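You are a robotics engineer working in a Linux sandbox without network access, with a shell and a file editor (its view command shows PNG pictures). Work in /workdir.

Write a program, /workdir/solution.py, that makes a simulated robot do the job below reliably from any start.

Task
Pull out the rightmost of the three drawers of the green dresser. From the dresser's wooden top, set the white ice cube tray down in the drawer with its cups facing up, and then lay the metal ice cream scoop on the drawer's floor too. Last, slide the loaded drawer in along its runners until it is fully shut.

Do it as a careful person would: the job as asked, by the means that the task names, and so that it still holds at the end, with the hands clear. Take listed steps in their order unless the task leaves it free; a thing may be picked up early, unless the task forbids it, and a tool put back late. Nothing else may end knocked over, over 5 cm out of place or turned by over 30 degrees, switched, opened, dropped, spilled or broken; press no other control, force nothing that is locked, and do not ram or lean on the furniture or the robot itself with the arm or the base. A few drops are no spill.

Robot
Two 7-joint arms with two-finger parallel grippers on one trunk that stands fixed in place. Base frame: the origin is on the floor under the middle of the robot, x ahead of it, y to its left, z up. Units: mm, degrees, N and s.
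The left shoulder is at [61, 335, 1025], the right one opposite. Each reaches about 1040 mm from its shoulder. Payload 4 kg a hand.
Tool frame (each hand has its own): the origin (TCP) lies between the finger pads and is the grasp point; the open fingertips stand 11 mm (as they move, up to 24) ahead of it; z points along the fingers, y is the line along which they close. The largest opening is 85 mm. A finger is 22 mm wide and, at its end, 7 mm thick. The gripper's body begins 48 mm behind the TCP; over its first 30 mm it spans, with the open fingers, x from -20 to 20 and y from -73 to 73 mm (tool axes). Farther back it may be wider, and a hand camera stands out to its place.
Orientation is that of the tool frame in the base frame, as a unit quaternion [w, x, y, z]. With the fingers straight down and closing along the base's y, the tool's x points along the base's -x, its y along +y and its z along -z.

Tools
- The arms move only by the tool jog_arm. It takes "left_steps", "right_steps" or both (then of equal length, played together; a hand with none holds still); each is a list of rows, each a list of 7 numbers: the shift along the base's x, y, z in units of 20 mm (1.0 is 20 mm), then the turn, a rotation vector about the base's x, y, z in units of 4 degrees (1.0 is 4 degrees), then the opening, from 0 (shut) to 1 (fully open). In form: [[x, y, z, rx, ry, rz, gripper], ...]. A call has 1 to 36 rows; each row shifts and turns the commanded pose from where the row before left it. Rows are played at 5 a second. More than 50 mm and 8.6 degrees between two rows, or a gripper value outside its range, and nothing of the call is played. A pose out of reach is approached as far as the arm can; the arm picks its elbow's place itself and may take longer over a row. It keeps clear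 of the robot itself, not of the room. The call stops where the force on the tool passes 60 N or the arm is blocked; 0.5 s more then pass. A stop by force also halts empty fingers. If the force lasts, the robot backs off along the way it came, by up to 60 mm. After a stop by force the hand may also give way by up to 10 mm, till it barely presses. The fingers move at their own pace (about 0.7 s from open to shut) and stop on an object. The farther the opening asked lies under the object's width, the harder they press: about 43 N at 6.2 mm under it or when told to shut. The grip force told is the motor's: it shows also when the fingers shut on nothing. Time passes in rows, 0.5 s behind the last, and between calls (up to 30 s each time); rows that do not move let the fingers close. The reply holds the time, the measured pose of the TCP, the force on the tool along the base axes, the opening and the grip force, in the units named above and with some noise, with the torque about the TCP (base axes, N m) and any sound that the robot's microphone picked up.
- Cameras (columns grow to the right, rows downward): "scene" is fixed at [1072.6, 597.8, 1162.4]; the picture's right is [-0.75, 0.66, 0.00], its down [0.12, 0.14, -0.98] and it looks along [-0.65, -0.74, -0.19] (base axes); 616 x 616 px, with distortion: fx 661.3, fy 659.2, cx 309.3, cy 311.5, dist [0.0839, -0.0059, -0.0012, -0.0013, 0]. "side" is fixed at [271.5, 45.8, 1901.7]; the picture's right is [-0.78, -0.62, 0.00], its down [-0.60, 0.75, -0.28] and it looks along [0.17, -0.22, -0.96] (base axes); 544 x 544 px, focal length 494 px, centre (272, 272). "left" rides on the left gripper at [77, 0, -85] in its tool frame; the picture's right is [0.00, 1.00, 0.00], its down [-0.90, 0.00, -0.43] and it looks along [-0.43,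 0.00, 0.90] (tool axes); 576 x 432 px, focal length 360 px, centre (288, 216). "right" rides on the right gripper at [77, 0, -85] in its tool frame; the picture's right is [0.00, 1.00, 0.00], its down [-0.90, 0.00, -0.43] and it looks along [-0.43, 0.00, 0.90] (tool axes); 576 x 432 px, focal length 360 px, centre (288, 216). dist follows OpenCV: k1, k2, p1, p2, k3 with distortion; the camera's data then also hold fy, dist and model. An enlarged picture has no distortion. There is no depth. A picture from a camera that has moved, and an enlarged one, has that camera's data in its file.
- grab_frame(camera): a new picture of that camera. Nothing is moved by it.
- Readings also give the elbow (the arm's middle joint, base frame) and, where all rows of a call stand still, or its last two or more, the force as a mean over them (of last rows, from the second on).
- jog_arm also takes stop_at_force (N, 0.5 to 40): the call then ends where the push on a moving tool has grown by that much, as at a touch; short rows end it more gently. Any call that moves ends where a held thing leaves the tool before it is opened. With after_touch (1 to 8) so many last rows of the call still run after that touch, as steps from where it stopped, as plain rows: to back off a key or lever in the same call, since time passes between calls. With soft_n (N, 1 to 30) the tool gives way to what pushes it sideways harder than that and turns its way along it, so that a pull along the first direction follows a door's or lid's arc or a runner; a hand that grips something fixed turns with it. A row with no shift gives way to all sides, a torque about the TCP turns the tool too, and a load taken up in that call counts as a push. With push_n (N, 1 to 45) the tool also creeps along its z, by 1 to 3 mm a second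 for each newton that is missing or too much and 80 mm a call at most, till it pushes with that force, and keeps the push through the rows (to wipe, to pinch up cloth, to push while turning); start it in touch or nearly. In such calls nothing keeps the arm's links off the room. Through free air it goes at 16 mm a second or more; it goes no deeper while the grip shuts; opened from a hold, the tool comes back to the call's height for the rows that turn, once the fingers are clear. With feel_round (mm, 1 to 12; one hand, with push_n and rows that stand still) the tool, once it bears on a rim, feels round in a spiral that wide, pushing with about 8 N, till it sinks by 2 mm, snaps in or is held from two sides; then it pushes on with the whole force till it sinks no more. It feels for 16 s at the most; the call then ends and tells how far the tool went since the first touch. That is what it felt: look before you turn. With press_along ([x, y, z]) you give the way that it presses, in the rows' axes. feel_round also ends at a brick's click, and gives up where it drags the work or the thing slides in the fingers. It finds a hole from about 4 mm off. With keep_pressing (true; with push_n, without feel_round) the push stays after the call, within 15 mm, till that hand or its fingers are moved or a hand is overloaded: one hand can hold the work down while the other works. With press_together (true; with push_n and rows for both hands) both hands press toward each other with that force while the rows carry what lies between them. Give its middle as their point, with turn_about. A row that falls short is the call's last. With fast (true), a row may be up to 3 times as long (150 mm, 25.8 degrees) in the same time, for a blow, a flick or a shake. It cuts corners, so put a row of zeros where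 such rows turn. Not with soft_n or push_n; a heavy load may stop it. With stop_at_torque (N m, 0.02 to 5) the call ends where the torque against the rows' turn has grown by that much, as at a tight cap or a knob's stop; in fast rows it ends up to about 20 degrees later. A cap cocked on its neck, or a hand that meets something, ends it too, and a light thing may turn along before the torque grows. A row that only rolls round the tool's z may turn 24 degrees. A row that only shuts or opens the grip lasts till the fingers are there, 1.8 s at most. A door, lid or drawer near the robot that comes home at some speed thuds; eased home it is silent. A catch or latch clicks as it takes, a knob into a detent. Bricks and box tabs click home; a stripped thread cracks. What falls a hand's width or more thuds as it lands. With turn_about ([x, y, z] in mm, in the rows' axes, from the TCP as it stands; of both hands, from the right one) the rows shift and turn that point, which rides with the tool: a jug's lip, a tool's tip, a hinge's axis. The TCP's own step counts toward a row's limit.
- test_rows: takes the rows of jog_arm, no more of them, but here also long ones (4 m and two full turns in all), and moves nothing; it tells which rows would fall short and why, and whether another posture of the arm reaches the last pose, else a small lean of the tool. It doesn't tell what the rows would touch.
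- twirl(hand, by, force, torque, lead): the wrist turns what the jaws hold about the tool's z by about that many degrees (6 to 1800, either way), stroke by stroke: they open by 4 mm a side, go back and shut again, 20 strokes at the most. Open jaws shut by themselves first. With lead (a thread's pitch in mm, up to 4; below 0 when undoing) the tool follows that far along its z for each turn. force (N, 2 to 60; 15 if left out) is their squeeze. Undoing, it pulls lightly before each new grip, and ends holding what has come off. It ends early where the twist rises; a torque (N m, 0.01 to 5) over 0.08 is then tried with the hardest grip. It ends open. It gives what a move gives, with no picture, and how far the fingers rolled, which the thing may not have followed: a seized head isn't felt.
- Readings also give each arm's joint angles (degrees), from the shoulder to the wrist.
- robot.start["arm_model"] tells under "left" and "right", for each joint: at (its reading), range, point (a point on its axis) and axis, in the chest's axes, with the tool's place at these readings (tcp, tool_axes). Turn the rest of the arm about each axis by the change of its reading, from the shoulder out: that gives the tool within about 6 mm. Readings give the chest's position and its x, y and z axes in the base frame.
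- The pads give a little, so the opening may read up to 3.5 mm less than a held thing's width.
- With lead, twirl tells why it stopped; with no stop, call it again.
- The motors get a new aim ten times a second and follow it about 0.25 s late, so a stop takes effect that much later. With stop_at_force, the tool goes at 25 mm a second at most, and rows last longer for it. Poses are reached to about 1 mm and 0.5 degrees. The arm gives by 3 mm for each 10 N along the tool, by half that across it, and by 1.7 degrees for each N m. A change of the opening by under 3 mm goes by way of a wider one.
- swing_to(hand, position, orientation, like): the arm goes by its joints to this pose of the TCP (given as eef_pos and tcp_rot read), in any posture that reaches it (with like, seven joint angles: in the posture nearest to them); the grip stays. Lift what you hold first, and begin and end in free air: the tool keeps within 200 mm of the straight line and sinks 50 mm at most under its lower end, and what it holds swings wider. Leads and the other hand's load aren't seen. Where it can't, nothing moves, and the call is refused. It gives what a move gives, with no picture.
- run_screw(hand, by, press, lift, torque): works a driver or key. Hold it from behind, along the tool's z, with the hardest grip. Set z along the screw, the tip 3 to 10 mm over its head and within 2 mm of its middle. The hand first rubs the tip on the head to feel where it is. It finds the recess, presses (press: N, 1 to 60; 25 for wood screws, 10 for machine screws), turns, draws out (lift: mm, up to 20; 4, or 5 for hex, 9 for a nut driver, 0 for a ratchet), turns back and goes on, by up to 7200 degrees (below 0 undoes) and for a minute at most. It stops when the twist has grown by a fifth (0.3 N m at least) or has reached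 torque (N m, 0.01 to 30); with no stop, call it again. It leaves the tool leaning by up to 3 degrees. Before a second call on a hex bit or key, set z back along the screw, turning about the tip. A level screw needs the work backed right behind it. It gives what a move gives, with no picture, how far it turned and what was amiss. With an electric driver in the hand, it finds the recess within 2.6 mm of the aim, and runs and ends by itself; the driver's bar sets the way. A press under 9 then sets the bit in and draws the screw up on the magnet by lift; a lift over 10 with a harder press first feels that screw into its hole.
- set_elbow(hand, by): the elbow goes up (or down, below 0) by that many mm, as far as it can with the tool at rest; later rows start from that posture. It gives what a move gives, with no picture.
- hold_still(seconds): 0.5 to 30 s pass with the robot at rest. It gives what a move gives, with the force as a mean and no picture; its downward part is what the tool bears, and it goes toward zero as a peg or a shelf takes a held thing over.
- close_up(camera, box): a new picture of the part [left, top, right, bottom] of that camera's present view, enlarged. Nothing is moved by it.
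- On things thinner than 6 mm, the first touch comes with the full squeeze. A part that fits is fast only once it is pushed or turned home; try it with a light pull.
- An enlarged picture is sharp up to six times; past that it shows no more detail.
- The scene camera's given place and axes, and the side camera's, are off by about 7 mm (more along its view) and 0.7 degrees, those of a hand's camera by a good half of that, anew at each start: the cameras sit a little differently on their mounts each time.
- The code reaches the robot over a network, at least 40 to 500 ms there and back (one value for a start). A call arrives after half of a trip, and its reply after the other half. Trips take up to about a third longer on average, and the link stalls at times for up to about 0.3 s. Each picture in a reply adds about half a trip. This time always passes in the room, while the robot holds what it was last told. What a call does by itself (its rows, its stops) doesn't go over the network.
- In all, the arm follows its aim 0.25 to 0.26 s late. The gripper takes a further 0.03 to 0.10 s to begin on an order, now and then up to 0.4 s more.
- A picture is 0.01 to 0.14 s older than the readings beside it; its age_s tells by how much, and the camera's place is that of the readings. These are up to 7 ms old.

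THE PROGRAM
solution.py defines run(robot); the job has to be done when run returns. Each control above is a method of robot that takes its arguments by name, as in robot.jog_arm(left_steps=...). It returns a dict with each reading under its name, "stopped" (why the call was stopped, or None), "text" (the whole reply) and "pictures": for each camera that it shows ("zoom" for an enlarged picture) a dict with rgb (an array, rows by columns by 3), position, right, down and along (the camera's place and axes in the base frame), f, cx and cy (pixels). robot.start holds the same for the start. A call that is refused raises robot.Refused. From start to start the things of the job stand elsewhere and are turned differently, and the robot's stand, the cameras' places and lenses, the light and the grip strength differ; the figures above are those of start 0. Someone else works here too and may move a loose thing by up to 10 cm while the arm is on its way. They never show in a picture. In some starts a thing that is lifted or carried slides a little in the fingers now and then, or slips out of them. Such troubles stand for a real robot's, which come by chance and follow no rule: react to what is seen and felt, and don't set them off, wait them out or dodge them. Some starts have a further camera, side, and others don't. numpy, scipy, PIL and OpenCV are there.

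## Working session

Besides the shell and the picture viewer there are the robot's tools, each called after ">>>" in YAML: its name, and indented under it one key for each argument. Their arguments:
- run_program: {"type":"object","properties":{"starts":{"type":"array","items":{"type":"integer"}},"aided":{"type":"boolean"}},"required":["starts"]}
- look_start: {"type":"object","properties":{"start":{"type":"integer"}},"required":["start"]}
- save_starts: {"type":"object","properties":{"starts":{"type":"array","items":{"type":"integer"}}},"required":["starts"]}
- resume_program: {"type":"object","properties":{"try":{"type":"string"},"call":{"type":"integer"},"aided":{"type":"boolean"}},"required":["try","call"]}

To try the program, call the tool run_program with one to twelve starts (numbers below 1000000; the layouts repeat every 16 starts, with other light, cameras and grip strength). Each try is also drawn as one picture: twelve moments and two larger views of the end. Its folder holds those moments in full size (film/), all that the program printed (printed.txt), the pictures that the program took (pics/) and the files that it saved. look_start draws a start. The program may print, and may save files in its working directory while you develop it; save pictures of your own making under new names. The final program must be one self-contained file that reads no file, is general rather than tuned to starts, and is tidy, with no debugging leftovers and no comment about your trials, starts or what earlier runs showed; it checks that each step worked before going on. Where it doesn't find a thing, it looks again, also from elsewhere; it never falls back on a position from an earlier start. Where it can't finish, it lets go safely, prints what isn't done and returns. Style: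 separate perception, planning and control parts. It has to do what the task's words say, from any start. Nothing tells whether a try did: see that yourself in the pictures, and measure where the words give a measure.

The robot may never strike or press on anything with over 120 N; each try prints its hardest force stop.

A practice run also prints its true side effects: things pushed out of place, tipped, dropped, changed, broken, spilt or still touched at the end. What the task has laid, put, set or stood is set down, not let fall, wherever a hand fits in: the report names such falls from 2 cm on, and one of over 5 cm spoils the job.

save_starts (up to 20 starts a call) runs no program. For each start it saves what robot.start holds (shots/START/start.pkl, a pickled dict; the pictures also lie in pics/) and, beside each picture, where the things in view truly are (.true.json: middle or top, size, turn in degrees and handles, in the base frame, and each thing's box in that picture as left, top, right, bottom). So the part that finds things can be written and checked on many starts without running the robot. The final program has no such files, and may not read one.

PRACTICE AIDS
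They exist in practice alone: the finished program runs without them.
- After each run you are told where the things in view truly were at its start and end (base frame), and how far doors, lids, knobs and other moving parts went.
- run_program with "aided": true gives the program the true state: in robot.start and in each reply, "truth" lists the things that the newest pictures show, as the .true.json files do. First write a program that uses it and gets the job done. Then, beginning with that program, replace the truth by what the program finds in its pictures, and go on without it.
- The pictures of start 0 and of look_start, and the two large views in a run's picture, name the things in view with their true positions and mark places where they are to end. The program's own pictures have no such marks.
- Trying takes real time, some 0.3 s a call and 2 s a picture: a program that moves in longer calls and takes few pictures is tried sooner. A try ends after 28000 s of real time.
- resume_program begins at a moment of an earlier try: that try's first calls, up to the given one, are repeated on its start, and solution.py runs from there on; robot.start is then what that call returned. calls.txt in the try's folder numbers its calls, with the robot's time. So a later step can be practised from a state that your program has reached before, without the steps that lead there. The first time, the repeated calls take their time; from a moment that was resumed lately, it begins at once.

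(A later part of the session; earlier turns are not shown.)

View /tmp/k.png

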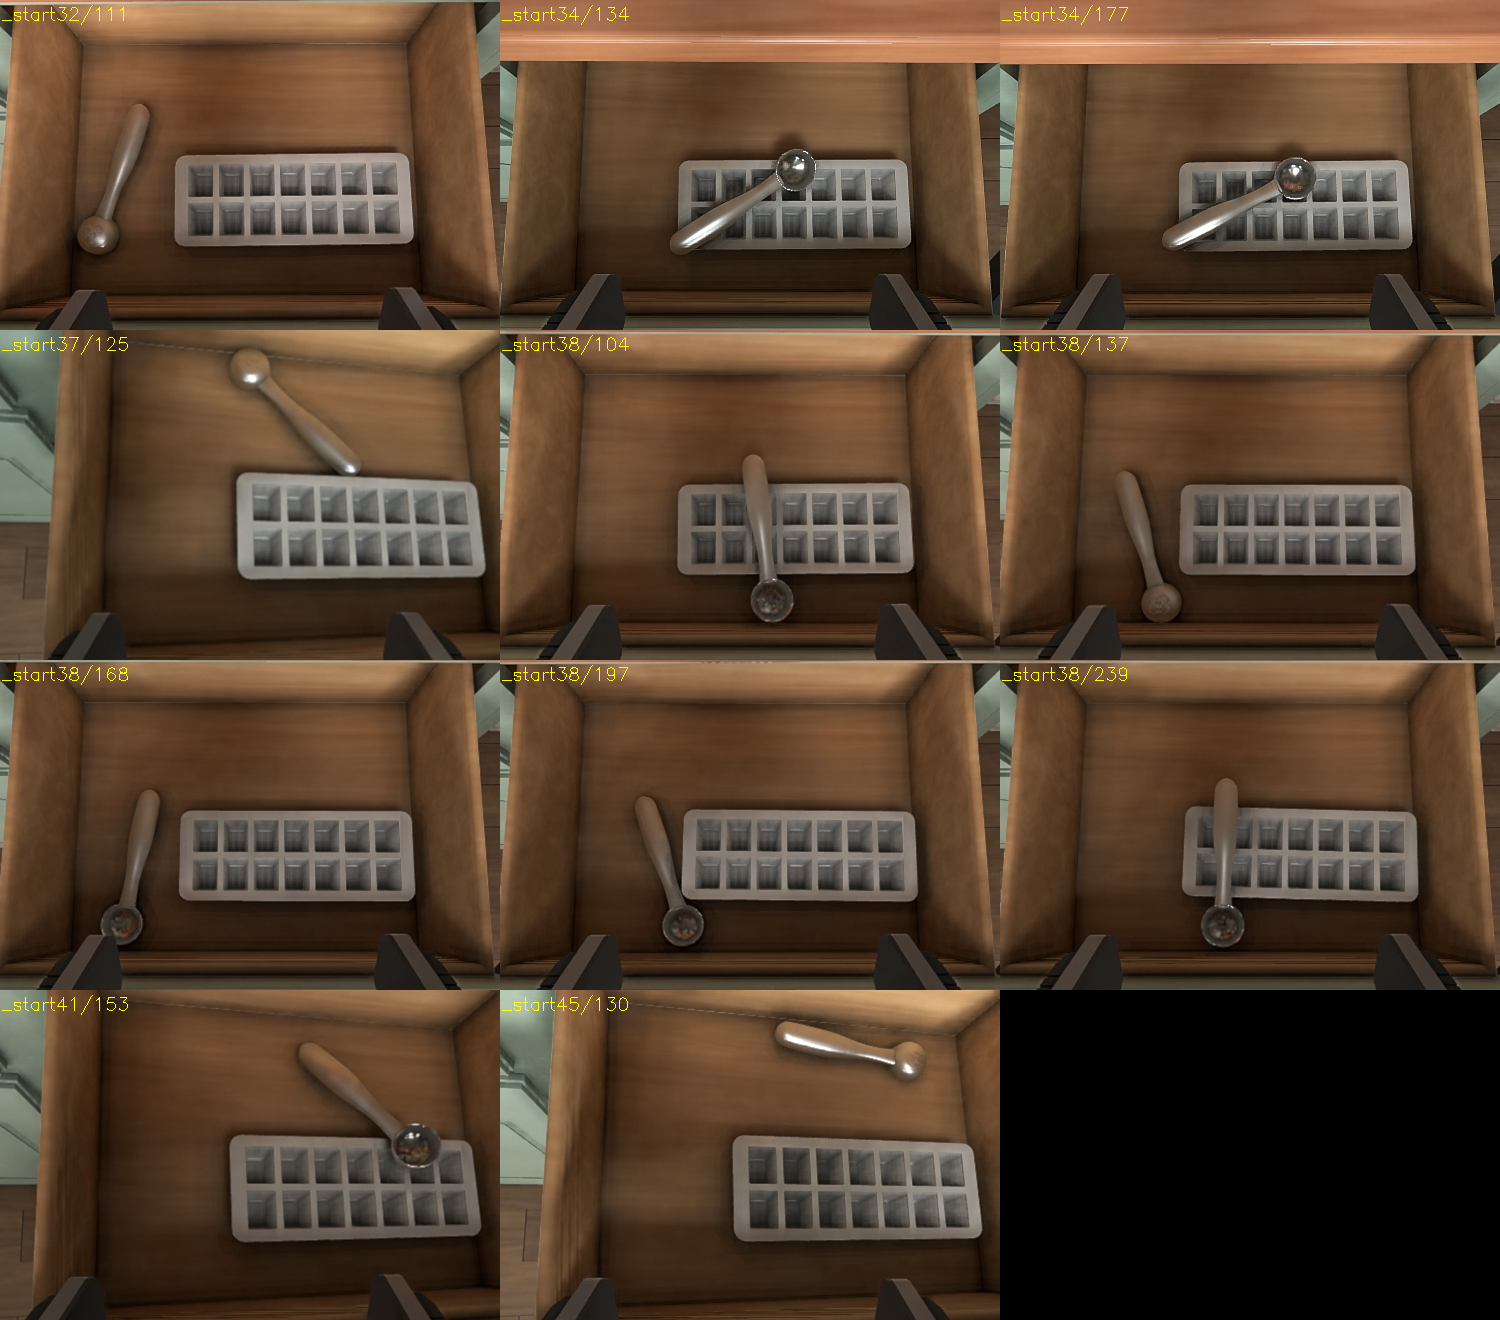

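```bash
cd /workdir && wc -l src/*.py && cat src/a_base.py src/b_model.py
```

```text
  115 src/a_base.py
  148 src/b_model.py
  294 src/c_see.py
  213 src/d_kin.py
  217 src/e_plan.py
  114 src/f_control.py
  304 src/g_job.py
 1405 total
"""Put the ice cube tray and the ice cream scoop away in the dresser's right drawer.

Units are mm, degrees and N. Poses are 4 x 4 matrices. The dresser's frame has its origin on the
floor under the top's front edge, at the right drawer's knob: x runs to the right along the front,
y into the dresser and z up.

Parts: geometry, models, perception, planning, control, the job.
"""
from collections import namedtuple
from copy import copy
from itertools import product

import cv2
import numpy as np
from scipy.optimize import least_squares
from scipy.spatial.transform import Rotation

# ================================================================================================
# Geometry
# ================================================================================================

X, Y, Z = np.eye(3)


def unit(v):
    return np.asarray(v, float) / np.linalg.norm(v)


def pose(position=(0, 0, 0), rotation=np.eye(3)):
    matrix = np.eye(4)
    matrix[:3, :3], matrix[:3, 3] = rotation, position
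    return matrix


def turn(axis, degrees):
    return Rotation.from_rotvec(unit(axis) * degrees, degrees=True).as_matrix()


def level_pose(x, y, z, yaw):
    return pose((x, y, z), turn(Z, yaw))


def level_poses(spots, z):
    """Level poses at one height for rows of x, y, yaw."""
    frames = np.tile(np.eye(4), (len(spots), 1, 1))
    frames[:, :3, :3] = Rotation.from_rotvec(spots[:, 2:] * Z, degrees=True).as_matrix()
    frames[:, :2, 3], frames[:, 2, 3] = spots[:, :2], z
    return frames


def yaw_of(frame):
    return np.degrees(np.arctan2(frame[1, 0], frame[0, 0]))


def wrapped(angle, period=360):
    return (angle + period / 2) % period - period / 2


def carried(frame, points):
    """Points given in a frame, expressed in that frame's parent."""
    return np.asarray(points, float) @ frame[:3, :3].T + frame[:3, 3]


def carried_by_each(frames, points):
    return points @ frames[:, :3, :3].transpose(0, 2, 1) + frames[:, None, :3, 3]


def inverse(frame):
    return pose(-frame[:3, :3].T @ frame[:3, 3], frame[:3, :3].T)


def shifted(frame, offset):
    return pose(frame[:3, 3] + offset, frame[:3, :3])


def backed(tool, distance):
    """The tool's pose drawn back along its fingers."""
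    return shifted(tool, -distance * tool[:3, 2])


def tool_pose(position, pointing, closing):
    z = unit(pointing)
    y = unit(closing - (closing @ z) * z)
    return pose(position, np.column_stack([np.cross(y, z), y, z]))


def difference(a, b):
    """Shift and rotation vector that lead from pose a to pose b."""
    spin = Rotation.from_matrix(b[:3, :3] @ a[:3, :3].T).as_rotvec(degrees=True)
    return b[:3, 3] - a[:3, 3], spin


def apart(a, b):
    """Distance and angle between two poses."""
    return np.linalg.norm(difference(a, b), axis=1)


def between(a, b, count):
    """Poses in equal steps from a (left out) to b."""
    shift, spin = difference(a, b)
    share = np.arange(1, count + 1)[:, None] / count
    steps = np.tile(np.eye(4), (count, 1, 1))
    steps[:, :3, :3] = Rotation.from_rotvec(share * spin, degrees=True).as_matrix() @ a[:3, :3]
    steps[:, :3, 3] = a[:3, 3] + share * shift
    return steps


def lattice(*axes):
    """All combinations of the values given for each axis, as rows."""
    return np.array(list(product(*axes)), float)


class Trouble(Exception):
    """A step could not be done."""


# ================================================================================================
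# Models: sizes of the furniture, the things and the robot
# ================================================================================================

TOP_Z, TOP_UNDER = 920.0, 893.0
KNOB, KNOB_RADII = np.array([0.0, 0.0, 760.0]), np.array([21.5, 12.0, 21.5])
TOP_FRONT, TOP_RIGHT, TOP_BACK = 7.5, 298.5, 415.0
PANEL_HALF, PANEL_FACE, PANEL_BACK, PANEL_LOW, PANEL_HIGH = 224.0, 30.0, 48.0, 660.0, 862.0    # the drawer's front
DRAWER_HALF, DRAWER_FRONT, DRAWER_BACK, DRAWER_FLOOR, DRAWER_RIM = 205.0, 58.0, 368.0, 688.0, 816.0   # its inside
DRAWER_TRAVEL = 280.0

DRESSER_BOXES = [
    (-1400, TOP_RIGHT, TOP_FRONT, 450, 890, TOP_Z),      # top
    (-1400, 280, PANEL_FACE, 450, PANEL_HIGH - 15, 890),  # body: above, below and beside the drawer
    (-1400, 280, PANEL_FACE, 450, 0, PANEL_LOW),
    (-1400, -DRAWER_HALF, PANEL_FACE, 450, 0, 890),
    (DRAWER_HALF, 280, PANEL_FACE, 450, 0, 890),
    (-1400, -400, -15, 450, 0, 800),                     # the other knobs
    (-1400, 280, -15, 450, 0, 600),
    (-1400, 1500, TOP_BACK, 900, 0, 2500),               # back and wall
    (-1400, 290, 245, 450, 1230, 2500),                  # shelves
    (260, 292, 230, 450, TOP_Z, 2500),                   # side panel
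    (-1400, -450, 35, 450, TOP_Z, 940),                  # cutting board
    (-1400, -480, 50, 450, TOP_Z, 1060),                 # what stands on it
    (-500, -365, 265, 450, TOP_Z, 1160),                 # crock of spoons
]
THINGS_BOX = (-1400, TOP_RIGHT, TOP_FRONT, 450, TOP_Z, TOP_Z + 35)     # whatever lies on the top
STAND_BOXES = [
    (-80, 170, -460, 460, 0, 740),                       # bench
    (-75, -15, -30, 30, 740, 1700),                      # mast
    (-80, 100, -90, 90, 1440, 1700),                     # head
    (10, 110, 280, 380, 740, 1070),                      # feet of the arms
    (10, 110, -380, -280, 740, 1070),
    (-900, -250, -1200, 1200, 0, 2500),                  # the unseen room behind
]


def drawer_boxes(travel):
    face, front = PANEL_FACE - travel, DRAWER_FRONT - travel
    return [(-PANEL_HALF, PANEL_HALF, face, PANEL_BACK - travel, PANEL_LOW, PANEL_HIGH),
            (-DRAWER_HALF, DRAWER_HALF, face, front, PANEL_LOW, DRAWER_RIM),
            (-DRAWER_HALF - 12, -DRAWER_HALF, face, DRAWER_BACK, PANEL_LOW, DRAWER_RIM),
            (DRAWER_HALF, DRAWER_HALF + 12, face, DRAWER_BACK, PANEL_LOW, DRAWER_RIM),
            (-DRAWER_HALF, DRAWER_HALF, DRAWER_BACK - travel, DRAWER_BACK, PANEL_LOW, DRAWER_RIM),
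            (-20, 20, face - 42, face, KNOB[2] - 20, KNOB[2] + 20)]


# Balls that cover an arm: (joint, next joint, share of the way, radius), and (x, y, z, radius) on the tool.
LINK_BALLS = [(1, 3, 0.0, 65), (1, 3, 0.25, 55), (1, 3, 0.5, 55), (1, 3, 0.75, 58),
              (3, 5, 0.0, 68), (3, 5, 0.25, 58), (3, 5, 0.5, 50), (3, 5, 0.75, 50), (3, 5, 1.0, 60)]
HAND_BALLS = np.array([(0, 0, -255, 48), (0, 0, -205, 44), (0, 0, -160, 44), (0, 0, -115, 42), (0, 0, -80, 30),
                       (0, 46, -68, 24), (0, -46, -68, 24), (77, 0, -92, 22), (-45, 0, -103, 22),
                       (57, 26, -152, 24), (57, -26, -152, 24)], float)
FINGER_BALLS = np.array([(0, side * y, z, radius) for side in (-1, 1)
                         for y, z, radius in ((52, -32, 20), (44, 0, 16), (12, 8, 18))], float)
ELBOW, LINKS, NOT_FINGERS = 4, slice(len(LINK_BALLS)), slice(len(LINK_BALLS) + len(HAND_BALLS))
LEAST_GAP, SWING_GAP, ROUTE_GAP, SELF_GAP, LEAST_SLACK = 6.0, 20.0, 45.0, 10.0, 5.0


# The tray's frame lies in the middle of its underside, x along its length. Sizes are length and width.
TRAY_RIM, TRAY_FOOT, TRAY_HEIGHT = np.array([270.0, 105.0]), np.array([244.0, 78.0]), 32.0
TRAY_CORNERS = np.vstack([lattice((-140, 140), (-57, 57), [TRAY_HEIGHT]), lattice((-128, 128), (-45, 45), [0])])
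CUP_PITCH, CUP_SIZE = np.array([35.1, 44.5]), np.array([28.6, 38.0])

# The scoop's frame lies under its middle, x towards the bowl. Its handle is a chain of balls (x, y, z, radius).
HANDLE = np.array([(-84, 0, 13, 10.8), (-69, 0, 13, 12.5), (-54, 0, 13, 13), (-39, 0, 13, 13), (-24, 0, 13, 12.3),
                   (-9, 0, 13, 10.8), (6, 0, 13, 9.2), (21, 0, 13, 8.4), (36, 0, 13, 8.6)])
BOWL, BOWL_RADIUS = np.array([71.0, 0.0, 25.0]), 23.8


def edge_points(edges, count):
    """Points spread along straight edges, and the edges' directions there."""
    starts, ends = np.moveaxis(np.array(edges, float), 1, 0)
    points = starts[:, None] + ((np.arange(count) + 0.5) / count)[:, None] * (ends - starts)[:, None]
    return points.reshape(-1, 3), np.repeat([unit(d) for d in ends - starts], count, 0)


def joined(*edge_sets):
    return [np.vstack(part) for part in zip(*edge_sets)]


def tray_edges(eye):
    """The tray's outline, and the near edges of its cups, as seen from eye (tray's frame)."""
    corners = np.array([(-1, -1), (1, -1), (1, 1), (-1, 1), (-1, -1)]) / 2
    outline, cups = [], []
    for a, b in zip(corners, corners[1:]):
        for cup in lattice(range(-3, 4), (-0.5, 0.5)) * CUP_PITCH:
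            if (a + b) @ (eye[:2] - cup - (a + b) * CUP_SIZE / 2) > 0:
                cups.append([(*(cup + corner * CUP_SIZE), TRAY_HEIGHT) for corner in (a, b)])
        rim = np.array([(*(corner * TRAY_RIM), TRAY_HEIGHT) for corner in (a, b)])
        foot = np.array([(*(corner * TRAY_FOOT), 0) for corner in (a, b)])
        wall_in_view = np.cross(foot[1] - foot[0], rim[0] - foot[0]) @ (eye - foot[0]) > 0
        outline.append(np.linspace(*(foot if wall_in_view else rim), 11)[[1, -2]])
    return joined(edge_points(outline, 20), edge_points(cups, 4))


def scoop_edges(eye):
    """The outline of the scoop's handle and the rim of its bowl, as seen from eye (scoop's frame)."""
    centres, radii = HANDLE[:, :3], HANDLE[:, 3:]
    across = unit(np.cross(X, eye - centres[0]))
    back = unit(np.cross(across, eye - centres[0]))
    tail = [centres[0] + radii[0] * (np.cos(a) * across + np.sin(a) * back) for a in np.linspace(0, np.pi, 7)[1:-1]]
    handle = np.vstack([(centres + radii * across)[::-1], tail, centres - radii * across])
    rim = np.array([BOWL + BOWL_RADIUS * turn(Z, angle) @ X for angle in range(0, 361, 10)])
    return joined(edge_points(list(zip(handle, handle[1:])), 3), edge_points(list(zip(rim, rim[1:])), 1))


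# inner and outer are points on a thing and on the wood close round it; balls cover it, and so do boxes;
# period is the turn after which it looks the same; sag is how far an end may hang once it has slid in the fingers.
Thing = namedtuple("Thing", "name inner outer edges balls boxes period search_step grip_widths sag")
TRAY = Thing(
    name="ice cube tray", edges=tray_edges, period=180, search_step=10, grip_widths=(2, 12), sag=35,
    inner=lattice(np.linspace(-127, 127, 15), np.linspace(-45, 45, 4), [TRAY_HEIGHT]),
    outer=np.vstack([lattice(np.linspace(-125, 125, 15), (-62, 62), [TRAY_HEIGHT]),
                     lattice((-145, 145), np.linspace(-42, 42, 8), [TRAY_HEIGHT])]),
    balls=np.vstack([lattice(np.linspace(-123, 123, 11), (-40, 0, 40), [20], [15]),
                     lattice(np.linspace(-115, 115, 7), (-32, 32), [8], [8])]),
    boxes=[(-135, 135, -52.5, 52.5, 0, TRAY_HEIGHT)])
SCOOP = Thing(
    name="ice cream scoop", edges=scoop_edges, period=360, search_step=6, grip_widths=(14, 34), sag=18,
    inner=np.vstack([HANDLE[:, :3] + side * HANDLE[:, 3:] * Y for side in (-0.55, 0, 0.55)]
                    + [BOWL + lattice((-13, 0, 13), (-12, 0, 12), [-2])]),
    outer=np.vstack([HANDLE[:, :3] + side * (HANDLE[:, 3:] + gap) * Y + 4 * Z for side, gap in product((-1, 1), (5, 12))]
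                    + [BOWL + lattice([0], (-36, -29, 29, 36), [0]), lattice((-102, 103), (-8, 0, 8), [20])]),
    balls=np.vstack([HANDLE, lattice((62, 80), (-9, 9), [13], [14])]),
    boxes=[(-95, 47, -12, 12, 0, 26), (47, 95, -23, 23, 0, 27)])

Surface = namedtuple("Surface", "z low high")           # a level rectangle in the dresser's frame
TOP = Surface(TOP_Z, (-450, TOP_FRONT + 12), (TOP_RIGHT - 8, TOP_BACK))


def drawer_floor(travel):
    return Surface(DRAWER_FLOOR, (-DRAWER_HALF, DRAWER_FRONT - travel), (DRAWER_HALF, DRAWER_BACK - travel))


# Edges of an open finger that the hand camera sees, in the tool's frame with y counted from the pad.
FINGER_EDGES = [((11, 1.5, -22), (11, 1.5, 2)), ((11, 6.7, -20), (11, 6.7, -4)),
                ((7, 2.5, -25.7), (7, 5.7, -25.7)), ((11, 2.5, -25.7), (11, 5.7, -25.7)),
                ((10, 2, 9.75), (10, 7, 9.75)), ((-5, 0, 11.6), (5, 0, 11.6)),
                ((-10.75, 0, -18), (-10.75, 0, 2)), ((8, 0, -25.7), (-6, 0, -25.7))]
FULL_OPENING, TIP_AHEAD = 85.0, 23.0


def finger_reach(opening):
    """How far the fingertips stand ahead of the TCP."""
    return min(24.0, np.sqrt(57.0 ** 2 - (opening / 2 - 5) ** 2) - 32.0)
```

```bash
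cd /workdir && cat src/c_see.py
```

```text
# ================================================================================================
# Perception
# ================================================================================================

REDNESS, WARMTH = np.array([1.0, -1.0, 0.0]), np.array([1.0, 0.0, -1.0])     # mixes of log r, g, b


class View:
    """A picture in log colours, its camera, and which pixels the robot itself hides."""

    def __init__(self, picture, mount=np.eye(4)):
        axes = np.column_stack([picture["right"], picture["down"], picture["along"]])
        self.camera = pose(picture["position"], Rotation.from_matrix(axes).as_matrix()) @ mount
        self.focal = np.array([picture["f"], picture.get("fy") or picture["f"]])
        self.centre = np.array([picture["cx"], picture["cy"]]) - 0.5
        self.distortion = picture.get("dist")
        self.colours = np.log(np.asarray(picture["rgb"], np.float32)[..., :3] + 10)
        self.hidden = np.zeros(self.colours.shape[:2], np.uint8)

    def pixels(self, points):
        """Where points of the base frame appear; far outside the picture if they are not ahead."""
        local = carried(inverse(self.camera), points)
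        flat = local[..., :2] / np.maximum(local[..., 2:], 1e-3)
        if self.distortion is not None:
            k1, k2, p1, p2, k3 = self.distortion
            r = np.minimum((flat ** 2).sum(-1, keepdims=True), 1)
            flat = (flat * (1 + k1 * r + k2 * r ** 2 + k3 * r ** 3 + 2 * (flat @ [p2, p1])[..., None])
                    + r * [p2, p1])
        return np.clip(flat * self.focal + self.centre, -9000, 9000)

    def hide_balls(self, centres, radii):
        depths = carried(inverse(self.camera), centres)[:, 2]
        for pixel, radius, depth in zip(self.pixels(centres), radii, depths):
            if depth > radius:
                cv2.circle(self.hidden, tuple(pixel.astype(int).tolist()), int(self.focal[0] * radius / depth), 1, -1)

    def hide_shape(self, corners):
        cv2.fillConvexPoly(self.hidden, cv2.convexHull(self.pixels(corners).astype(np.int32)), 1)

    def hide_fingers(self, tool, opening):
        inner, tip = opening / 2 - 1, finger_reach(opening) + 1
        pad = np.vstack([lattice((-12, 12), (inner, inner + 9), (tip, tip - 38)),
                         lattice((-9, 9), [inner + 17], (tip - 10, tip - 38))])
        linkage = np.vstack([lattice((-14, 16), (inner + 2, inner + 28), [tip - 32]), lattice((-20, 20), (8, 75), [-62])])
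        for side, part in product((1, -1), (pad, linkage)):
            self.hide_shape(carried(tool, part * [1, side, 1]))

    def of_surface(self, dresser, surface, boxes):
        """This view with only those pixels whose rays get to the surface (dresser's frame) past all the boxes."""
        columns, rows = np.meshgrid(*[np.arange(size) for size in self.hidden.shape[::-1]])
        flat = (np.stack([columns, rows], -1) - self.centre) / self.focal
        camera = inverse(dresser) @ self.camera
        eye, rays = camera[:3, 3], np.dstack([flat, np.ones(flat.shape[:2])]) @ camera[:3, :3].T
        rays *= (surface.z - eye[2]) / np.minimum(rays[..., 2:], -1e-6)
        spots = eye[:2] + rays[..., :2]
        kept = (spots > surface.low).all(-1) & (spots < surface.high).all(-1)
        for box in np.asarray(boxes, float):
            a, b = (box[0::2] - eye) / rays[kept], (box[1::2] - eye) / rays[kept]
            kept[kept] = np.minimum(a, b).max(-1).clip(0) >= np.maximum(a, b).min(-1).clip(max=0.99)
        view = copy(self)
        view.hidden = self.hidden | ~kept
        return view

    def colours_at(self, pixels, blur=0.7):
        """Colours at these pixels; NaN where the picture doesn't show the room."""
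        image = cv2.GaussianBlur(self.colours, (0, 0), blur)
        image[self.hidden > 0] = np.nan
        flat = np.float32(pixels).reshape(-1, 2)
        rows = np.resize(flat, (len(flat) // 1024 + 1, 1024, 2))
        found = cv2.remap(image, rows, None, cv2.INTER_LINEAR, borderValue=(np.nan,) * 3)
        return found.reshape(-1, 3)[:len(flat)].reshape(*pixels.shape[:-1], 3)

    def edge_normals(self, points, tangents):
        along = self.pixels(points + 0.5 * tangents) - self.pixels(points)
        return along[..., ::-1] * [1, -1] / np.maximum(np.linalg.norm(along, axis=-1, keepdims=True), 1e-9)

    def edge_strengths(self, pixels, normals, reach, mix=None):
        """How much the colour changes across these edges: in any way, or by how much one mix falls."""
        near, far = self.colours_at(np.stack([pixels - reach * normals, pixels + reach * normals]), 0.3 + reach / 2.5)
        return np.linalg.norm(near - far, axis=-1) if mix is None else (near - far) @ mix


def placed(points, spots):
    """The points as they lie for each of many level placements (rows of x, y, yaw)."""
    cos, sin = np.cos(np.radians(spots[:, 2:])), np.sin(np.radians(spots[:, 2:]))
    x, y, z = np.transpose(points)
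    return np.stack([spots[:, :1] + cos * x - sin * y, spots[:, 1:2] + sin * x + cos * y, z + 0 * cos], -1)


def best_near(score, centre, spans, count=7):
    """The best of a lattice of values round the centre."""
    candidates = centre + lattice(*[np.linspace(-span, span, count) for span in spans])
    return candidates[np.argmax(score(candidates))]


def nudge(change):
    """The small rigid motion given by three shifts and a rotation vector."""
    return pose(change[:3], Rotation.from_rotvec(change[3:], degrees=True).as_matrix())


def fit_edges(sights, frame, doubt, reaches, mix=None):
    """Move a frame so that the edges fixed in it fall on edges of the pictures.

    sights holds (view, points, tangents); doubt says how far each of the frame's six freedoms may be off;
    reaches are the widths of the search in pixels, round by round. Also gives the share of edge points met.
    """
    change, met = np.zeros(6), 0.0

    def misses(scaled):
        moved = frame @ nudge(scaled * doubt)
        return np.concatenate([((view.pixels(carried(moved, points)) - targets) * normals).sum(1) * weights
                               for view, points, targets, normals, weights in matches] + [0.5 * scaled])

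    for reach in reaches:
        moved, matches, offsets = frame @ nudge(change * doubt), [], []
        for view, points, tangents in sights:
            pixels = view.pixels(carried(moved, points))
            normals = view.edge_normals(carried(moved, points), tangents @ moved[:3, :3].T)
            steps = np.linspace(-reach, reach, 41)
            strengths = view.edge_strengths(pixels + steps[:, None, None] * normals, normals, 1.2, mix)
            seen = np.isfinite(strengths).all(0)
            strengths, pixels, normals = strengths[:, seen], pixels[seen], normals[seen]
            best = (strengths * (1 - 0.3 * (steps[:, None] / reach) ** 2)).argmax(0)
            weights = np.clip(strengths.max(0) / 0.15, 0, 1) * (best % 40 > 0)
            matches.append((view, points[seen], pixels + steps[best, None] * normals, normals, weights))
            offsets.append(np.where(weights > 0.3, np.abs(steps[best]), np.inf))
        offsets = np.concatenate(offsets)
        met = np.sum(offsets < 0.42 * reach) / max(len(offsets), 20)
        change = least_squares(misses, change, loss="cauchy", f_scale=reach / 4).x
    return frame @ nudge(change * doubt), met


def calibrate_camera(picture, tool, opening):
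    """How a hand camera really sits, told by where it sees its open fingers; None if they aren't made out."""
    view = View(picture)
    points, tangents = edge_points(FINGER_EDGES, 6)
    points = np.vstack([(points + opening / 2 * Y) * [1, side, 1] for side in (1, -1)])
    tangents = np.vstack([tangents * [1, side, 1] for side in (1, -1)])
    to_camera = inverse(view.camera) @ tool
    points, tangents = carried(to_camera, points), tangents @ to_camera[:3, :3].T
    normals = view.edge_normals(carried(view.camera, points), tangents @ view.camera[:3, :3].T)
    shift = np.zeros(3)
    for spans, count, reach in (((13, 13, 20), 17, 4), ((3, 3, 5), 7, 2)):
        def score(shifts):
            pixels = view.pixels(carried(view.camera, points + shifts[:, None]))
            return np.nan_to_num(view.edge_strengths(pixels, normals, reach)).clip(max=0.8).mean(1)
        shift = best_near(score, shift, spans, count)
    seen, met = fit_edges([(view, points, tangents)], view.camera @ pose(shift), [4, 4, 4, 0.4, 0.4, 0.4], (8, 6, 4, 3))
    return inverse(seen) @ view.camera if met > 0.85 else None


def locate_dresser(views):
    """The dresser's frame, roughly: its red top and knob against the green paint and the floor."""
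    along, deep = np.linspace(-400, 260, 16), np.linspace(30, 210, 6)
    ring = np.radians(np.arange(0, 360, 45))
    red = np.vstack([lattice(along, [25], [TOP_Z]), lattice([TOP_RIGHT - 25], deep, [TOP_Z]), [KNOB] * len(ring)])
    pale = np.vstack([lattice(along, [-20], [TOP_Z - 50]), lattice([TOP_RIGHT + 30], deep, [TOP_Z]),
                      KNOB + 55 * np.column_stack([np.cos(ring), 0 * ring, np.sin(ring)])])
    weights = np.r_[np.ones(len(along)), np.full(len(deep), 1.5), np.full(len(ring), 0.7)]

    def score(spots):
        total = 0
        for view in views:
            colours = view.colours_at(view.pixels(placed(np.vstack([red, pale]), spots)), 3.0) @ REDNESS
            total = total + np.nan_to_num(colours[:, :len(red)] - colours[:, len(red):]).clip(-0.3, 0.45) @ weights
        return total

    spots = lattice(np.arange(250, 900, 20), np.arange(-600, 400, 20), np.arange(-165, -14, 5))
    spot = spots[np.argmax(np.concatenate([score(part) for part in np.array_split(spots, 10)]))]
    spot = best_near(score, spot, (24, 24, 5), 9)
    return level_pose(*spot[:2], 0, spot[2])


def refine_dresser(views, dresser):
    """The dresser's frame from the front and right edges of its top; None unless both are made out."""
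    def front(view):
        z = TOP_UNDER if carried(inverse(dresser), view.camera[:3, 3])[1] < TOP_FRONT else TOP_Z - 4
        return view, *edge_points([((TOP_RIGHT - 15, TOP_FRONT, z), (-400, TOP_FRONT, z))], 70)

    def right(view):
        return view, *edge_points([((TOP_RIGHT, 215, TOP_Z - 4), (TOP_RIGHT, 20, TOP_Z - 4))], 40)

    if not views:
        return None
    fronts, rights = [front(view) for view in views], [right(view) for view in views]
    fitted, _ = fit_edges(fronts + rights, dresser, [30, 30, 0, 0, 0, 4], (32, 16, 6), WARMTH)
    met = [fit_edges(sights, fitted, np.zeros(6), [4], WARMTH)[1] for sights in (fronts, rights)]
    return fitted if min(met) > 0.6 else None


def locate_knob(view, expected):
    """The knob's middle (a frame turned like the dresser's) from its red outline; None if it isn't there."""
    def outline(frame):
        eye = carried(inverse(frame), view.camera[:3, 3]) / KNOB_RADII
        sight, ring = unit(eye), np.radians(np.arange(0, 360, 8))[:, None]
        first = unit(np.cross(sight, Z))
        spokes = np.cos(ring) * first + np.sin(ring) * np.cross(sight, first)
        points = eye / (eye @ eye) + spokes * np.sqrt(1 - 1 / (eye @ eye))
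        return points * KNOB_RADII, np.cross(spokes, sight) * KNOB_RADII / KNOB_RADII.max()

    def score(shifts):
        pixels = view.pixels(carried(expected, shifts[:, None] + points))
        return np.nan_to_num(view.edge_strengths(pixels, normals, 4, REDNESS)).mean(1)

    points, tangents = outline(expected)
    normals = view.edge_normals(carried(expected, points), tangents @ expected[:3, :3].T)
    frame = expected @ pose(best_near(score, np.zeros(3), (12, 36, 2), 19))
    for reaches in ((8, 5), (4, 3)):
        frame, met = fit_edges([(view, *outline(frame))], frame, [4, 10, 1, 0, 0, 0], reaches)
    return frame if met > 0.6 else None


def likeness(view, thing, frames):
    """For each placement: the evidence that the thing lies there, how closely the picture follows its
    pale shape against the wood (up to 1), and the share of the thing that is in view."""
    inner, outer = carried_by_each(frames, thing.inner), carried_by_each(frames, thing.outer)
    outwards = (thing.outer - thing.outer.clip(thing.inner.min(0), thing.inner.max(0))) * [1, 1, 0]
    on_near_side = ((view.camera[:3, 3] - outer) * (outwards @ frames[:, :3, :3].transpose(0, 2, 1))).sum(-1) > 0
    outer[..., 2] -= on_near_side * thing.outer[:, 2]
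    warmth = view.colours_at(view.pixels(np.hstack([inner, outer])), 1.0) @ WARMTH
    seen = np.isfinite(warmth)
    counts = seen.sum(1, keepdims=True).clip(1)
    pale, shape = [seen * (values - (seen * values).sum(1, keepdims=True) / counts)
                   for values in (-np.nan_to_num(warmth), np.arange(seen.shape[1]) < len(thing.inner))]
    evidence = (pale * shape).sum(1)
    closeness = evidence / np.sqrt((pale ** 2 + seen * 0.005).sum(1) * (shape ** 2).sum(1) + 1e-9)
    return evidence, closeness, seen[:, :len(thing.inner)].mean(1)


def match(view, thing, frames):
    evidence, closeness, _ = likeness(view, thing, frames)
    return evidence * closeness ** 4


def search_surface(view, thing, dresser, surface):
    """The level pose on the surface at which the picture looks most like the thing; None if it is bare."""
    def score(spots):
        return match(view, thing, dresser @ level_poses(spots, surface.z))

    cells = lattice(*[np.arange(*limits, thing.search_step) for limits in zip(surface.low, surface.high)], [surface.z + 15])
    warmth = view.colours_at(view.pixels(carried(dresser, cells)), 1.5) @ WARMTH
    seen = np.isfinite(warmth)
    pale = cells[seen][warmth[seen] < np.percentile(warmth[seen], 85) - 0.18, :2] if seen.any() else []
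    if not len(pale):
        return None
    spots = np.array([(x, y, yaw) for (x, y), yaw in product(pale, range(0, thing.period, 6))])
    scores = np.concatenate([score(part) for part in np.array_split(spots, len(spots) // 5000 + 1)])
    spots = np.array([best_near(score, spot, (12, 6, 4)) for spot in spots[np.argsort(-scores)[:12]]])
    return dresser @ level_poses(best_near(score, spots[score(spots).argmax()], (6, 6, 2))[None], surface.z)[0]


def fit_thing(view, thing, frame, changes, doubt):
    """The thing's pose from its edges, and the share of them that was met.

    The fit is tried from the best of the given changes of the frame, and from the frame itself.
    """
    def fit(start):
        sight = view, *thing.edges(carried(inverse(start), view.camera[:3, 3]))
        return fit_edges([sight], start, np.array(doubt), np.array([3.5, 3, 3]) * max(scale, 1))

    eye = carried(inverse(frame), view.camera[:3, 3])
    scale = view.focal[0] / np.linalg.norm(eye)
    points, tangents = thing.edges(eye)
    normals = view.edge_normals(carried(frame, points), tangents @ frame[:3, :3].T)
    strengths = view.edge_strengths(view.pixels(carried_by_each(frame @ changes, points)), normals, 2 * scale)
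    best = changes[np.nan_to_num(strengths).clip(max=0.5).mean(1).argmax()]
    return max(fit(frame @ best), fit(frame), key=lambda fitted: fitted[1])


def settle(view, thing, frame):
    """The level pose near this one that fits the picture best, and the share of its edges that was met."""
    spot = best_near(lambda spots: match(view, thing, frame @ level_poses(spots, 0)), np.zeros(3), (4, 8, 4))
    changes = level_poses(spot + lattice(np.linspace(-12, 12, 13), np.linspace(-6, 6, 9), np.linspace(-4, 4, 9)), 0)
    return fit_thing(view, thing, frame, changes, [4, 4, 0, 0, 0, 2])


def find_thing(view, thing, dresser, surface, expected=None):
    """The thing's pose on the surface (dresser's frame), or None unless it is made out for sure.

    Where it is expected, a part of it in view will do; elsewhere nearly all of it has to show.
    """
    guesses = [(search_surface(view, thing, dresser, surface), 0.78, 0.0)]
    if expected is not None:
        guesses.append((dresser @ level_pose(*expected[:2, 3], surface.z, yaw_of(expected)), 0.3, 0.08))
    best, best_quality = None, 1.0
    for guess, least_share, trust in guesses:
        if guess is not None:
            frame, met = settle(view, thing, guess)
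            _, (closeness,), (share,) = likeness(view, thing, frame[None])
            quality = met + closeness / 2 + trust
            if share > least_share and quality > best_quality:
                best, best_quality = inverse(dresser) @ frame, quality
    return best
```

```bash
cd /workdir && cat src/g_job.py
```

```text
# ================================================================================================
# The job
# ================================================================================================

# Eyes and targets from which the camera searches the top (dresser's frame).
TOP_LOOKOUTS = [((-70, -60, 1400), (-70, 90, TOP_Z)), ((-240, -40, 1270), (-290, 80, TOP_Z)),
                ((80, -20, 1270), (100, 130, TOP_Z)), ((-60, 60, 1220), (-80, 280, TOP_Z))]


def drawer_lookouts(travel):
    return [((x, DRAWER_FRONT + 40 - travel, z), (x / 2, DRAWER_FRONT + 90 - travel, DRAWER_FLOOR))
            for x, z in ((0, 1130), (-130, 1060), (130, 1060))]


class Job:
    """The steps of the task, and what is known about the room so far."""

    def __init__(self, robot):
        self.robot, self.readings = robot, dict(robot.start)
        self.hands = {name: Hand(robot, self.readings, name) for name in ("left", "right")}
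        self.dresser, self.travel = None, 0.0
        self.places = {}        # where the things were last seen or held (dresser's frame), by name
        self.sure = set()       # the names of those whose places can be relied on
        self.stowed = set()     # the names of those that were set down in the drawer
        self.active = None      # the hand that is away from its rest

    # ---- getting about

    def other(self, hand):
        return self.hands["right" if hand.name == "left" else "left"]

    def arms(self, path_travel=None):
        """What the planner needs of each arm, given that the other one is at rest."""
        travels = (self.travel if path_travel is None else path_travel, self.travel)
        return {name: (hand.angles, *[Room(hand.arm, self.dresser, travel, self.other(hand).balls(self.other(hand).rest))
                                      for travel in travels]) for name, hand in self.hands.items()}

    def park(self, hand):
        room = Room(hand.arm, self.dresser, self.travel, self.other(hand).balls())
        plan = choose_plan(rest_options(hand.arm), {hand.name: (hand.angles, room, room)})
        if plan is None:
            raise Trouble(f"no way back to rest for the {hand.name} arm")
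        hand.swing(plan.route)
        hand.rest, self.active = hand.angles, None

    def begin(self, plan, purpose):
        """Swing the plan's hand to where its path begins."""
        if plan is None:
            raise Trouble(f"no safe way to {purpose}")
        hand = self.hands[plan.hand]
        if self.active not in (None, hand):
            self.park(self.active)
        self.active = hand
        hand.swing(plan.route)
        return hand

    # ---- looking

    def view(self, camera, picture):
        """A picture, with the robot's own parts blanked out."""
        own = self.hands.get(camera)
        view = View(picture, own.mount) if own and own.mount is not None else View(picture)
        for hand in self.hands.values():
            part = slice(LINKS.stop - 1) if hand is own else slice(None)
            view.hide_balls(*[values[part] for values in hand.balls()])
        if own:
            view.hide_fingers(own.tool, own.width)
        return view

    def look(self, lookout=None):
        """The view from a lookout, or from where the hand is; None if there is no way there."""
        if lookout:
            plan = choose_plan(look_options(self.dresser, self.hands["right"].lens, *lookout), self.arms())
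            if plan is None:
                return None
            self.begin(plan, "look round")
        return self.active and self.view(self.active.name, self.active.picture())

    def spot(self, view, thing, surface):
        """Look for a thing in one view and note where it is; tells whether it was seen."""
        if view is None:
            return False
        view = view.of_surface(self.dresser, surface, DRESSER_BOXES + drawer_boxes(self.travel))
        if thing is SCOOP and TRAY.name in self.places:
            view.hide_shape(carried(self.dresser @ self.places[TRAY.name], TRAY_CORNERS))
        place = find_thing(view, thing, self.dresser, surface, self.places.get(thing.name))
        if place is not None:
            self.places[thing.name] = place
        return place is not None

    def find(self, thing):
        """Search the top and the drawer, beginning where the thing was last; tells whether it was found."""
        areas = [(TOP, TOP_LOOKOUTS), (drawer_floor(self.travel), drawer_lookouts(self.travel))]
        last = self.places.get(thing.name)
        if last is not None and (in_drawer(last) or last[1, 3] < TOP_FRONT):
            areas.reverse()
        first = [] if thing is TRAY and last is None else [None]
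        return any(self.spot(self.look(lookout), thing, surface)
                   for surface, lookouts in areas for lookout in first + lookouts)

    def survey(self):
        """Find the things whose places are in doubt."""
        for thing in (TRAY, SCOOP):
            if thing.name not in self.sure and not self.find(thing):
                if thing is TRAY or thing.name not in self.stowed:
                    raise Trouble(f"the {thing.name} is nowhere to be seen")
                print("The scoop was felt to rest on the drawer's floor, though no picture shows it for sure.")
            self.sure.add(thing.name)

    def confirm(self, thing):
        """The thing's pose as the hand sees it now, if that is about where it was."""
        expected = self.places[thing.name]
        seen = self.spot(self.look(), thing, drawer_floor(self.travel) if in_drawer(expected) else TOP)
        if not seen or (apart(self.places[thing.name], expected) > [25, 10]).any():
            raise Trouble(f"the {thing.name} is not where it was")
        return self.places[thing.name]

    def see_knob(self, hand):
        """The knob's pose as the hand sees it now, which also tells how far the drawer is out."""
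        knob = locate_knob(self.view(hand.name, hand.picture()), knob_pose(self.dresser, self.travel))
        if knob is None:
            raise Trouble("the drawer's knob is not in sight")
        self.travel = -carried(inverse(self.dresser), knob[:3, 3])[1]
        return knob

    # ---- the steps

    def get_ready(self):
        """Find the dresser, take both arms to their rests and make sure of the cameras."""
        sharp = None
        if self.dresser is None:
            views = {camera: self.view(camera, self.robot.start["pictures"][camera]) for camera in ("left", "right", "scene")}
            rough = locate_dresser(views.values())
            sharp = refine_dresser([views[name] for name, hand in self.hands.items() if hand.mount is not None], rough)
            self.dresser = rough if sharp is None else sharp
        for hand in self.hands.values():
            if hand.rest is None:
                self.park(hand)
        for hand in self.hands.values():
            if hand.mount is None:
                hand.grip(FULL_OPENING)
                hand.mount = calibrate_camera(hand.picture(), hand.tool, hand.width)
            if hand.mount is None:
                raise Trouble(f"the {hand.name} camera does not make out its fingers")
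        for x, y in ((100, -160), (40, -60), (180, -100)):
            if sharp is None:
                view = self.look(((x, y, 1350), (x, 0, TOP_Z)))
                sharp = view and refine_dresser([view], self.dresser)
        if sharp is None:
            raise Trouble("the edges of the dresser's top are not made out")
        self.dresser = sharp

    def slide_drawer(self, ends, touch):
        """Take the knob and slide the drawer to one of these travels; tells whether it met a stop on the way."""
        plan = choose_plan(knob_options(self.dresser, self.travel, ends), self.arms(0))
        hand = self.begin(plan, "reach the knob")
        grip, end = plan.option.detail
        taken = self.see_knob(hand) @ grip
        try:
            hand.go(backed(taken, 40))
            hand.go(taken)
            hand.grip(0)
            if not 35 < hand.width < 52:
                raise Trouble("the fingers missed the knob")
            inwards = self.dresser[:3, 1]
            for stop, step in ((max(end, 16), 8), (end, 1)):
                before = hand.tool
                hand.move(shifted(hand.aim, (self.travel - stop) * inwards), touch, step, soft_n=8)
                self.travel -= (hand.tool - before)[:3, 3] @ inwards
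                if self.readings["stopped"]:
                    break
            resisted = abs(self.travel - end) > 7
        finally:
            hand.grip(FULL_OPENING)
            hand.move(backed(hand.aim, KNOB_STANDOFF))
        self.see_knob(hand)
        return resisted

    def open_drawer(self):
        wanted = greatest_travel(self.dresser)
        self.slide_drawer([wanted, wanted - 8], touch=25)
        if self.travel < wanted - 14:
            raise Trouble("the drawer did not come out far enough")

    def shut_drawer(self):
        if not self.slide_drawer([-16], touch=18) or self.travel > 5:
            raise Trouble("the drawer is not fully shut")

    def pick_up(self, hand, thing, plan):
        """Home in on the thing with two looks, and grip it."""
        grasp = plan.option.detail.grasp
        hand.go(plan.option.path[1])
        for _ in range(2):
            place = self.confirm(thing)
            hand.opening = grasp.opening
            hand.go(self.dresser @ place @ shifted(grasp.tool, -34 * grasp.approach))
        hand.go(self.dresser @ place @ grasp.tool, touch=4, step=4)
        hand.grip(0)
        self.stowed.discard(thing.name)
        if not hand.holds(thing):
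            raise Trouble(f"the fingers missed the {thing.name}")
        return place

    def carry(self, hand, thing, grasp, frames):
        """Take the held thing through these poses, and down on to the last one."""
        for frame in frames:
            goal = self.dresser @ frame @ grasp.tool
            arrived = hand.set_down(thing, goal[2, 3]) if frame is frames[-1] else hand.move(goal)
            self.places[thing.name] = inverse(self.dresser) @ hand.tool @ inverse(grasp.tool)
            if not hand.holds(thing):
                raise Trouble(f"the {thing.name} slipped out of the fingers")
            if not arrived:
                raise Trouble(f"the {thing.name} was held up on its way")

    def shift(self, thing, plan):
        """Move the thing as planned; if it is held up on the way, put it back where it was."""
        hand = self.begin(plan, f"move the {thing.name}")
        grasp, frames, stows = plan.option.detail
        sure, self.sure = self.sure, set()
        try:
            place = self.pick_up(hand, thing, plan)
            taken = len(hand.trail)
            try:
                self.carry(hand, thing, grasp, [shifted(place, LIFT * Z), *frames[1:]])
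            except Trouble:
                if hand.holds(thing):
                    for tool in hand.trail[:taken:-1]:
                        hand.move(tool, touch=12)
                    hand.set_down(thing, (place @ grasp.tool)[2, 3])
                    self.places[thing.name] = place
                raise
        finally:
            if hand.opening < FULL_OPENING:
                hand.grip(grasp.opening)
                hand.withdraw()
        self.sure = sure - {thing.name}
        if stows:
            self.stowed.add(thing.name)

    def lies_well(self, thing):
        """Whether the thing lies on the drawer's floor, clear of the other one."""
        scoop = carried(self.places[SCOOP.name], SCOOP.balls[:, :3])
        return in_drawer(self.places[thing.name]) and thing_gaps(scoop, 0, TRAY, self.places[TRAY.name]).min() > 0

    def is_put_away(self, thing):
        """Whether the thing was set down in the drawer and lies there, the tray with room for the scoop."""
        place = self.places[thing.name]
        in_berth = abs(place[0, 3] - TRAY_BERTH) < 20 and abs(wrapped(yaw_of(place), 180)) < 8
        return thing.name in self.stowed and self.lies_well(thing) and (SCOOP.name in self.stowed or in_berth)

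    def put_away(self, thing):
        """Bring the thing into the drawer, by way of the top's front if need be."""
        other = SCOOP if thing is TRAY else TRAY
        self.survey()
        for may_stage in (True, False):
            if self.is_put_away(thing):
                return
            carrier = Carrier(thing, self.places[thing.name], self.travel, (other, self.places[other.name]))
            plan = carrier.plan(self.dresser, self.arms(), may_stage)
            if plan is None and self.lies_well(thing):
                print(f"The {thing.name} lies in the drawer where no hand can take it again.")
                return
            self.shift(thing, plan)
            self.survey()
        if not self.is_put_away(thing):
            raise Trouble(f"the {thing.name} does not lie in the drawer as it should")

    def stow_tray(self):
        self.put_away(TRAY)

    def stow_scoop(self):
        """Lay the scoop beside the tray; a tray that has left its place is set right first."""
        self.put_away(TRAY)
        self.put_away(SCOOP)

    def clear_hands(self):
        if self.active:
            self.park(self.active)


def attempt(step, tries):
    """Do a step, afresh each time it meets with trouble; tells whether it was done."""
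    for _ in range(tries):
        try:
            step()
            return True
        except Trouble as trouble:
            print("Trouble:", trouble)
    return False


def run(robot):
    job = Job(robot)
    steps = [("find the dresser", job.get_ready, 4),
             ("pull out the drawer", job.open_drawer, 4),
             ("set the ice cube tray down in the drawer", job.stow_tray, 12),
             ("lay the ice cream scoop in the drawer", job.stow_scoop, 12),
             ("shut the drawer", job.shut_drawer, 4)]
    while steps and attempt(*steps[0][1:]):
        steps.pop(0)
    attempt(job.clear_hands, 4)
    print("Not done: " + "; ".join(name for name, _, _ in steps) if steps else "The job is done.")
```

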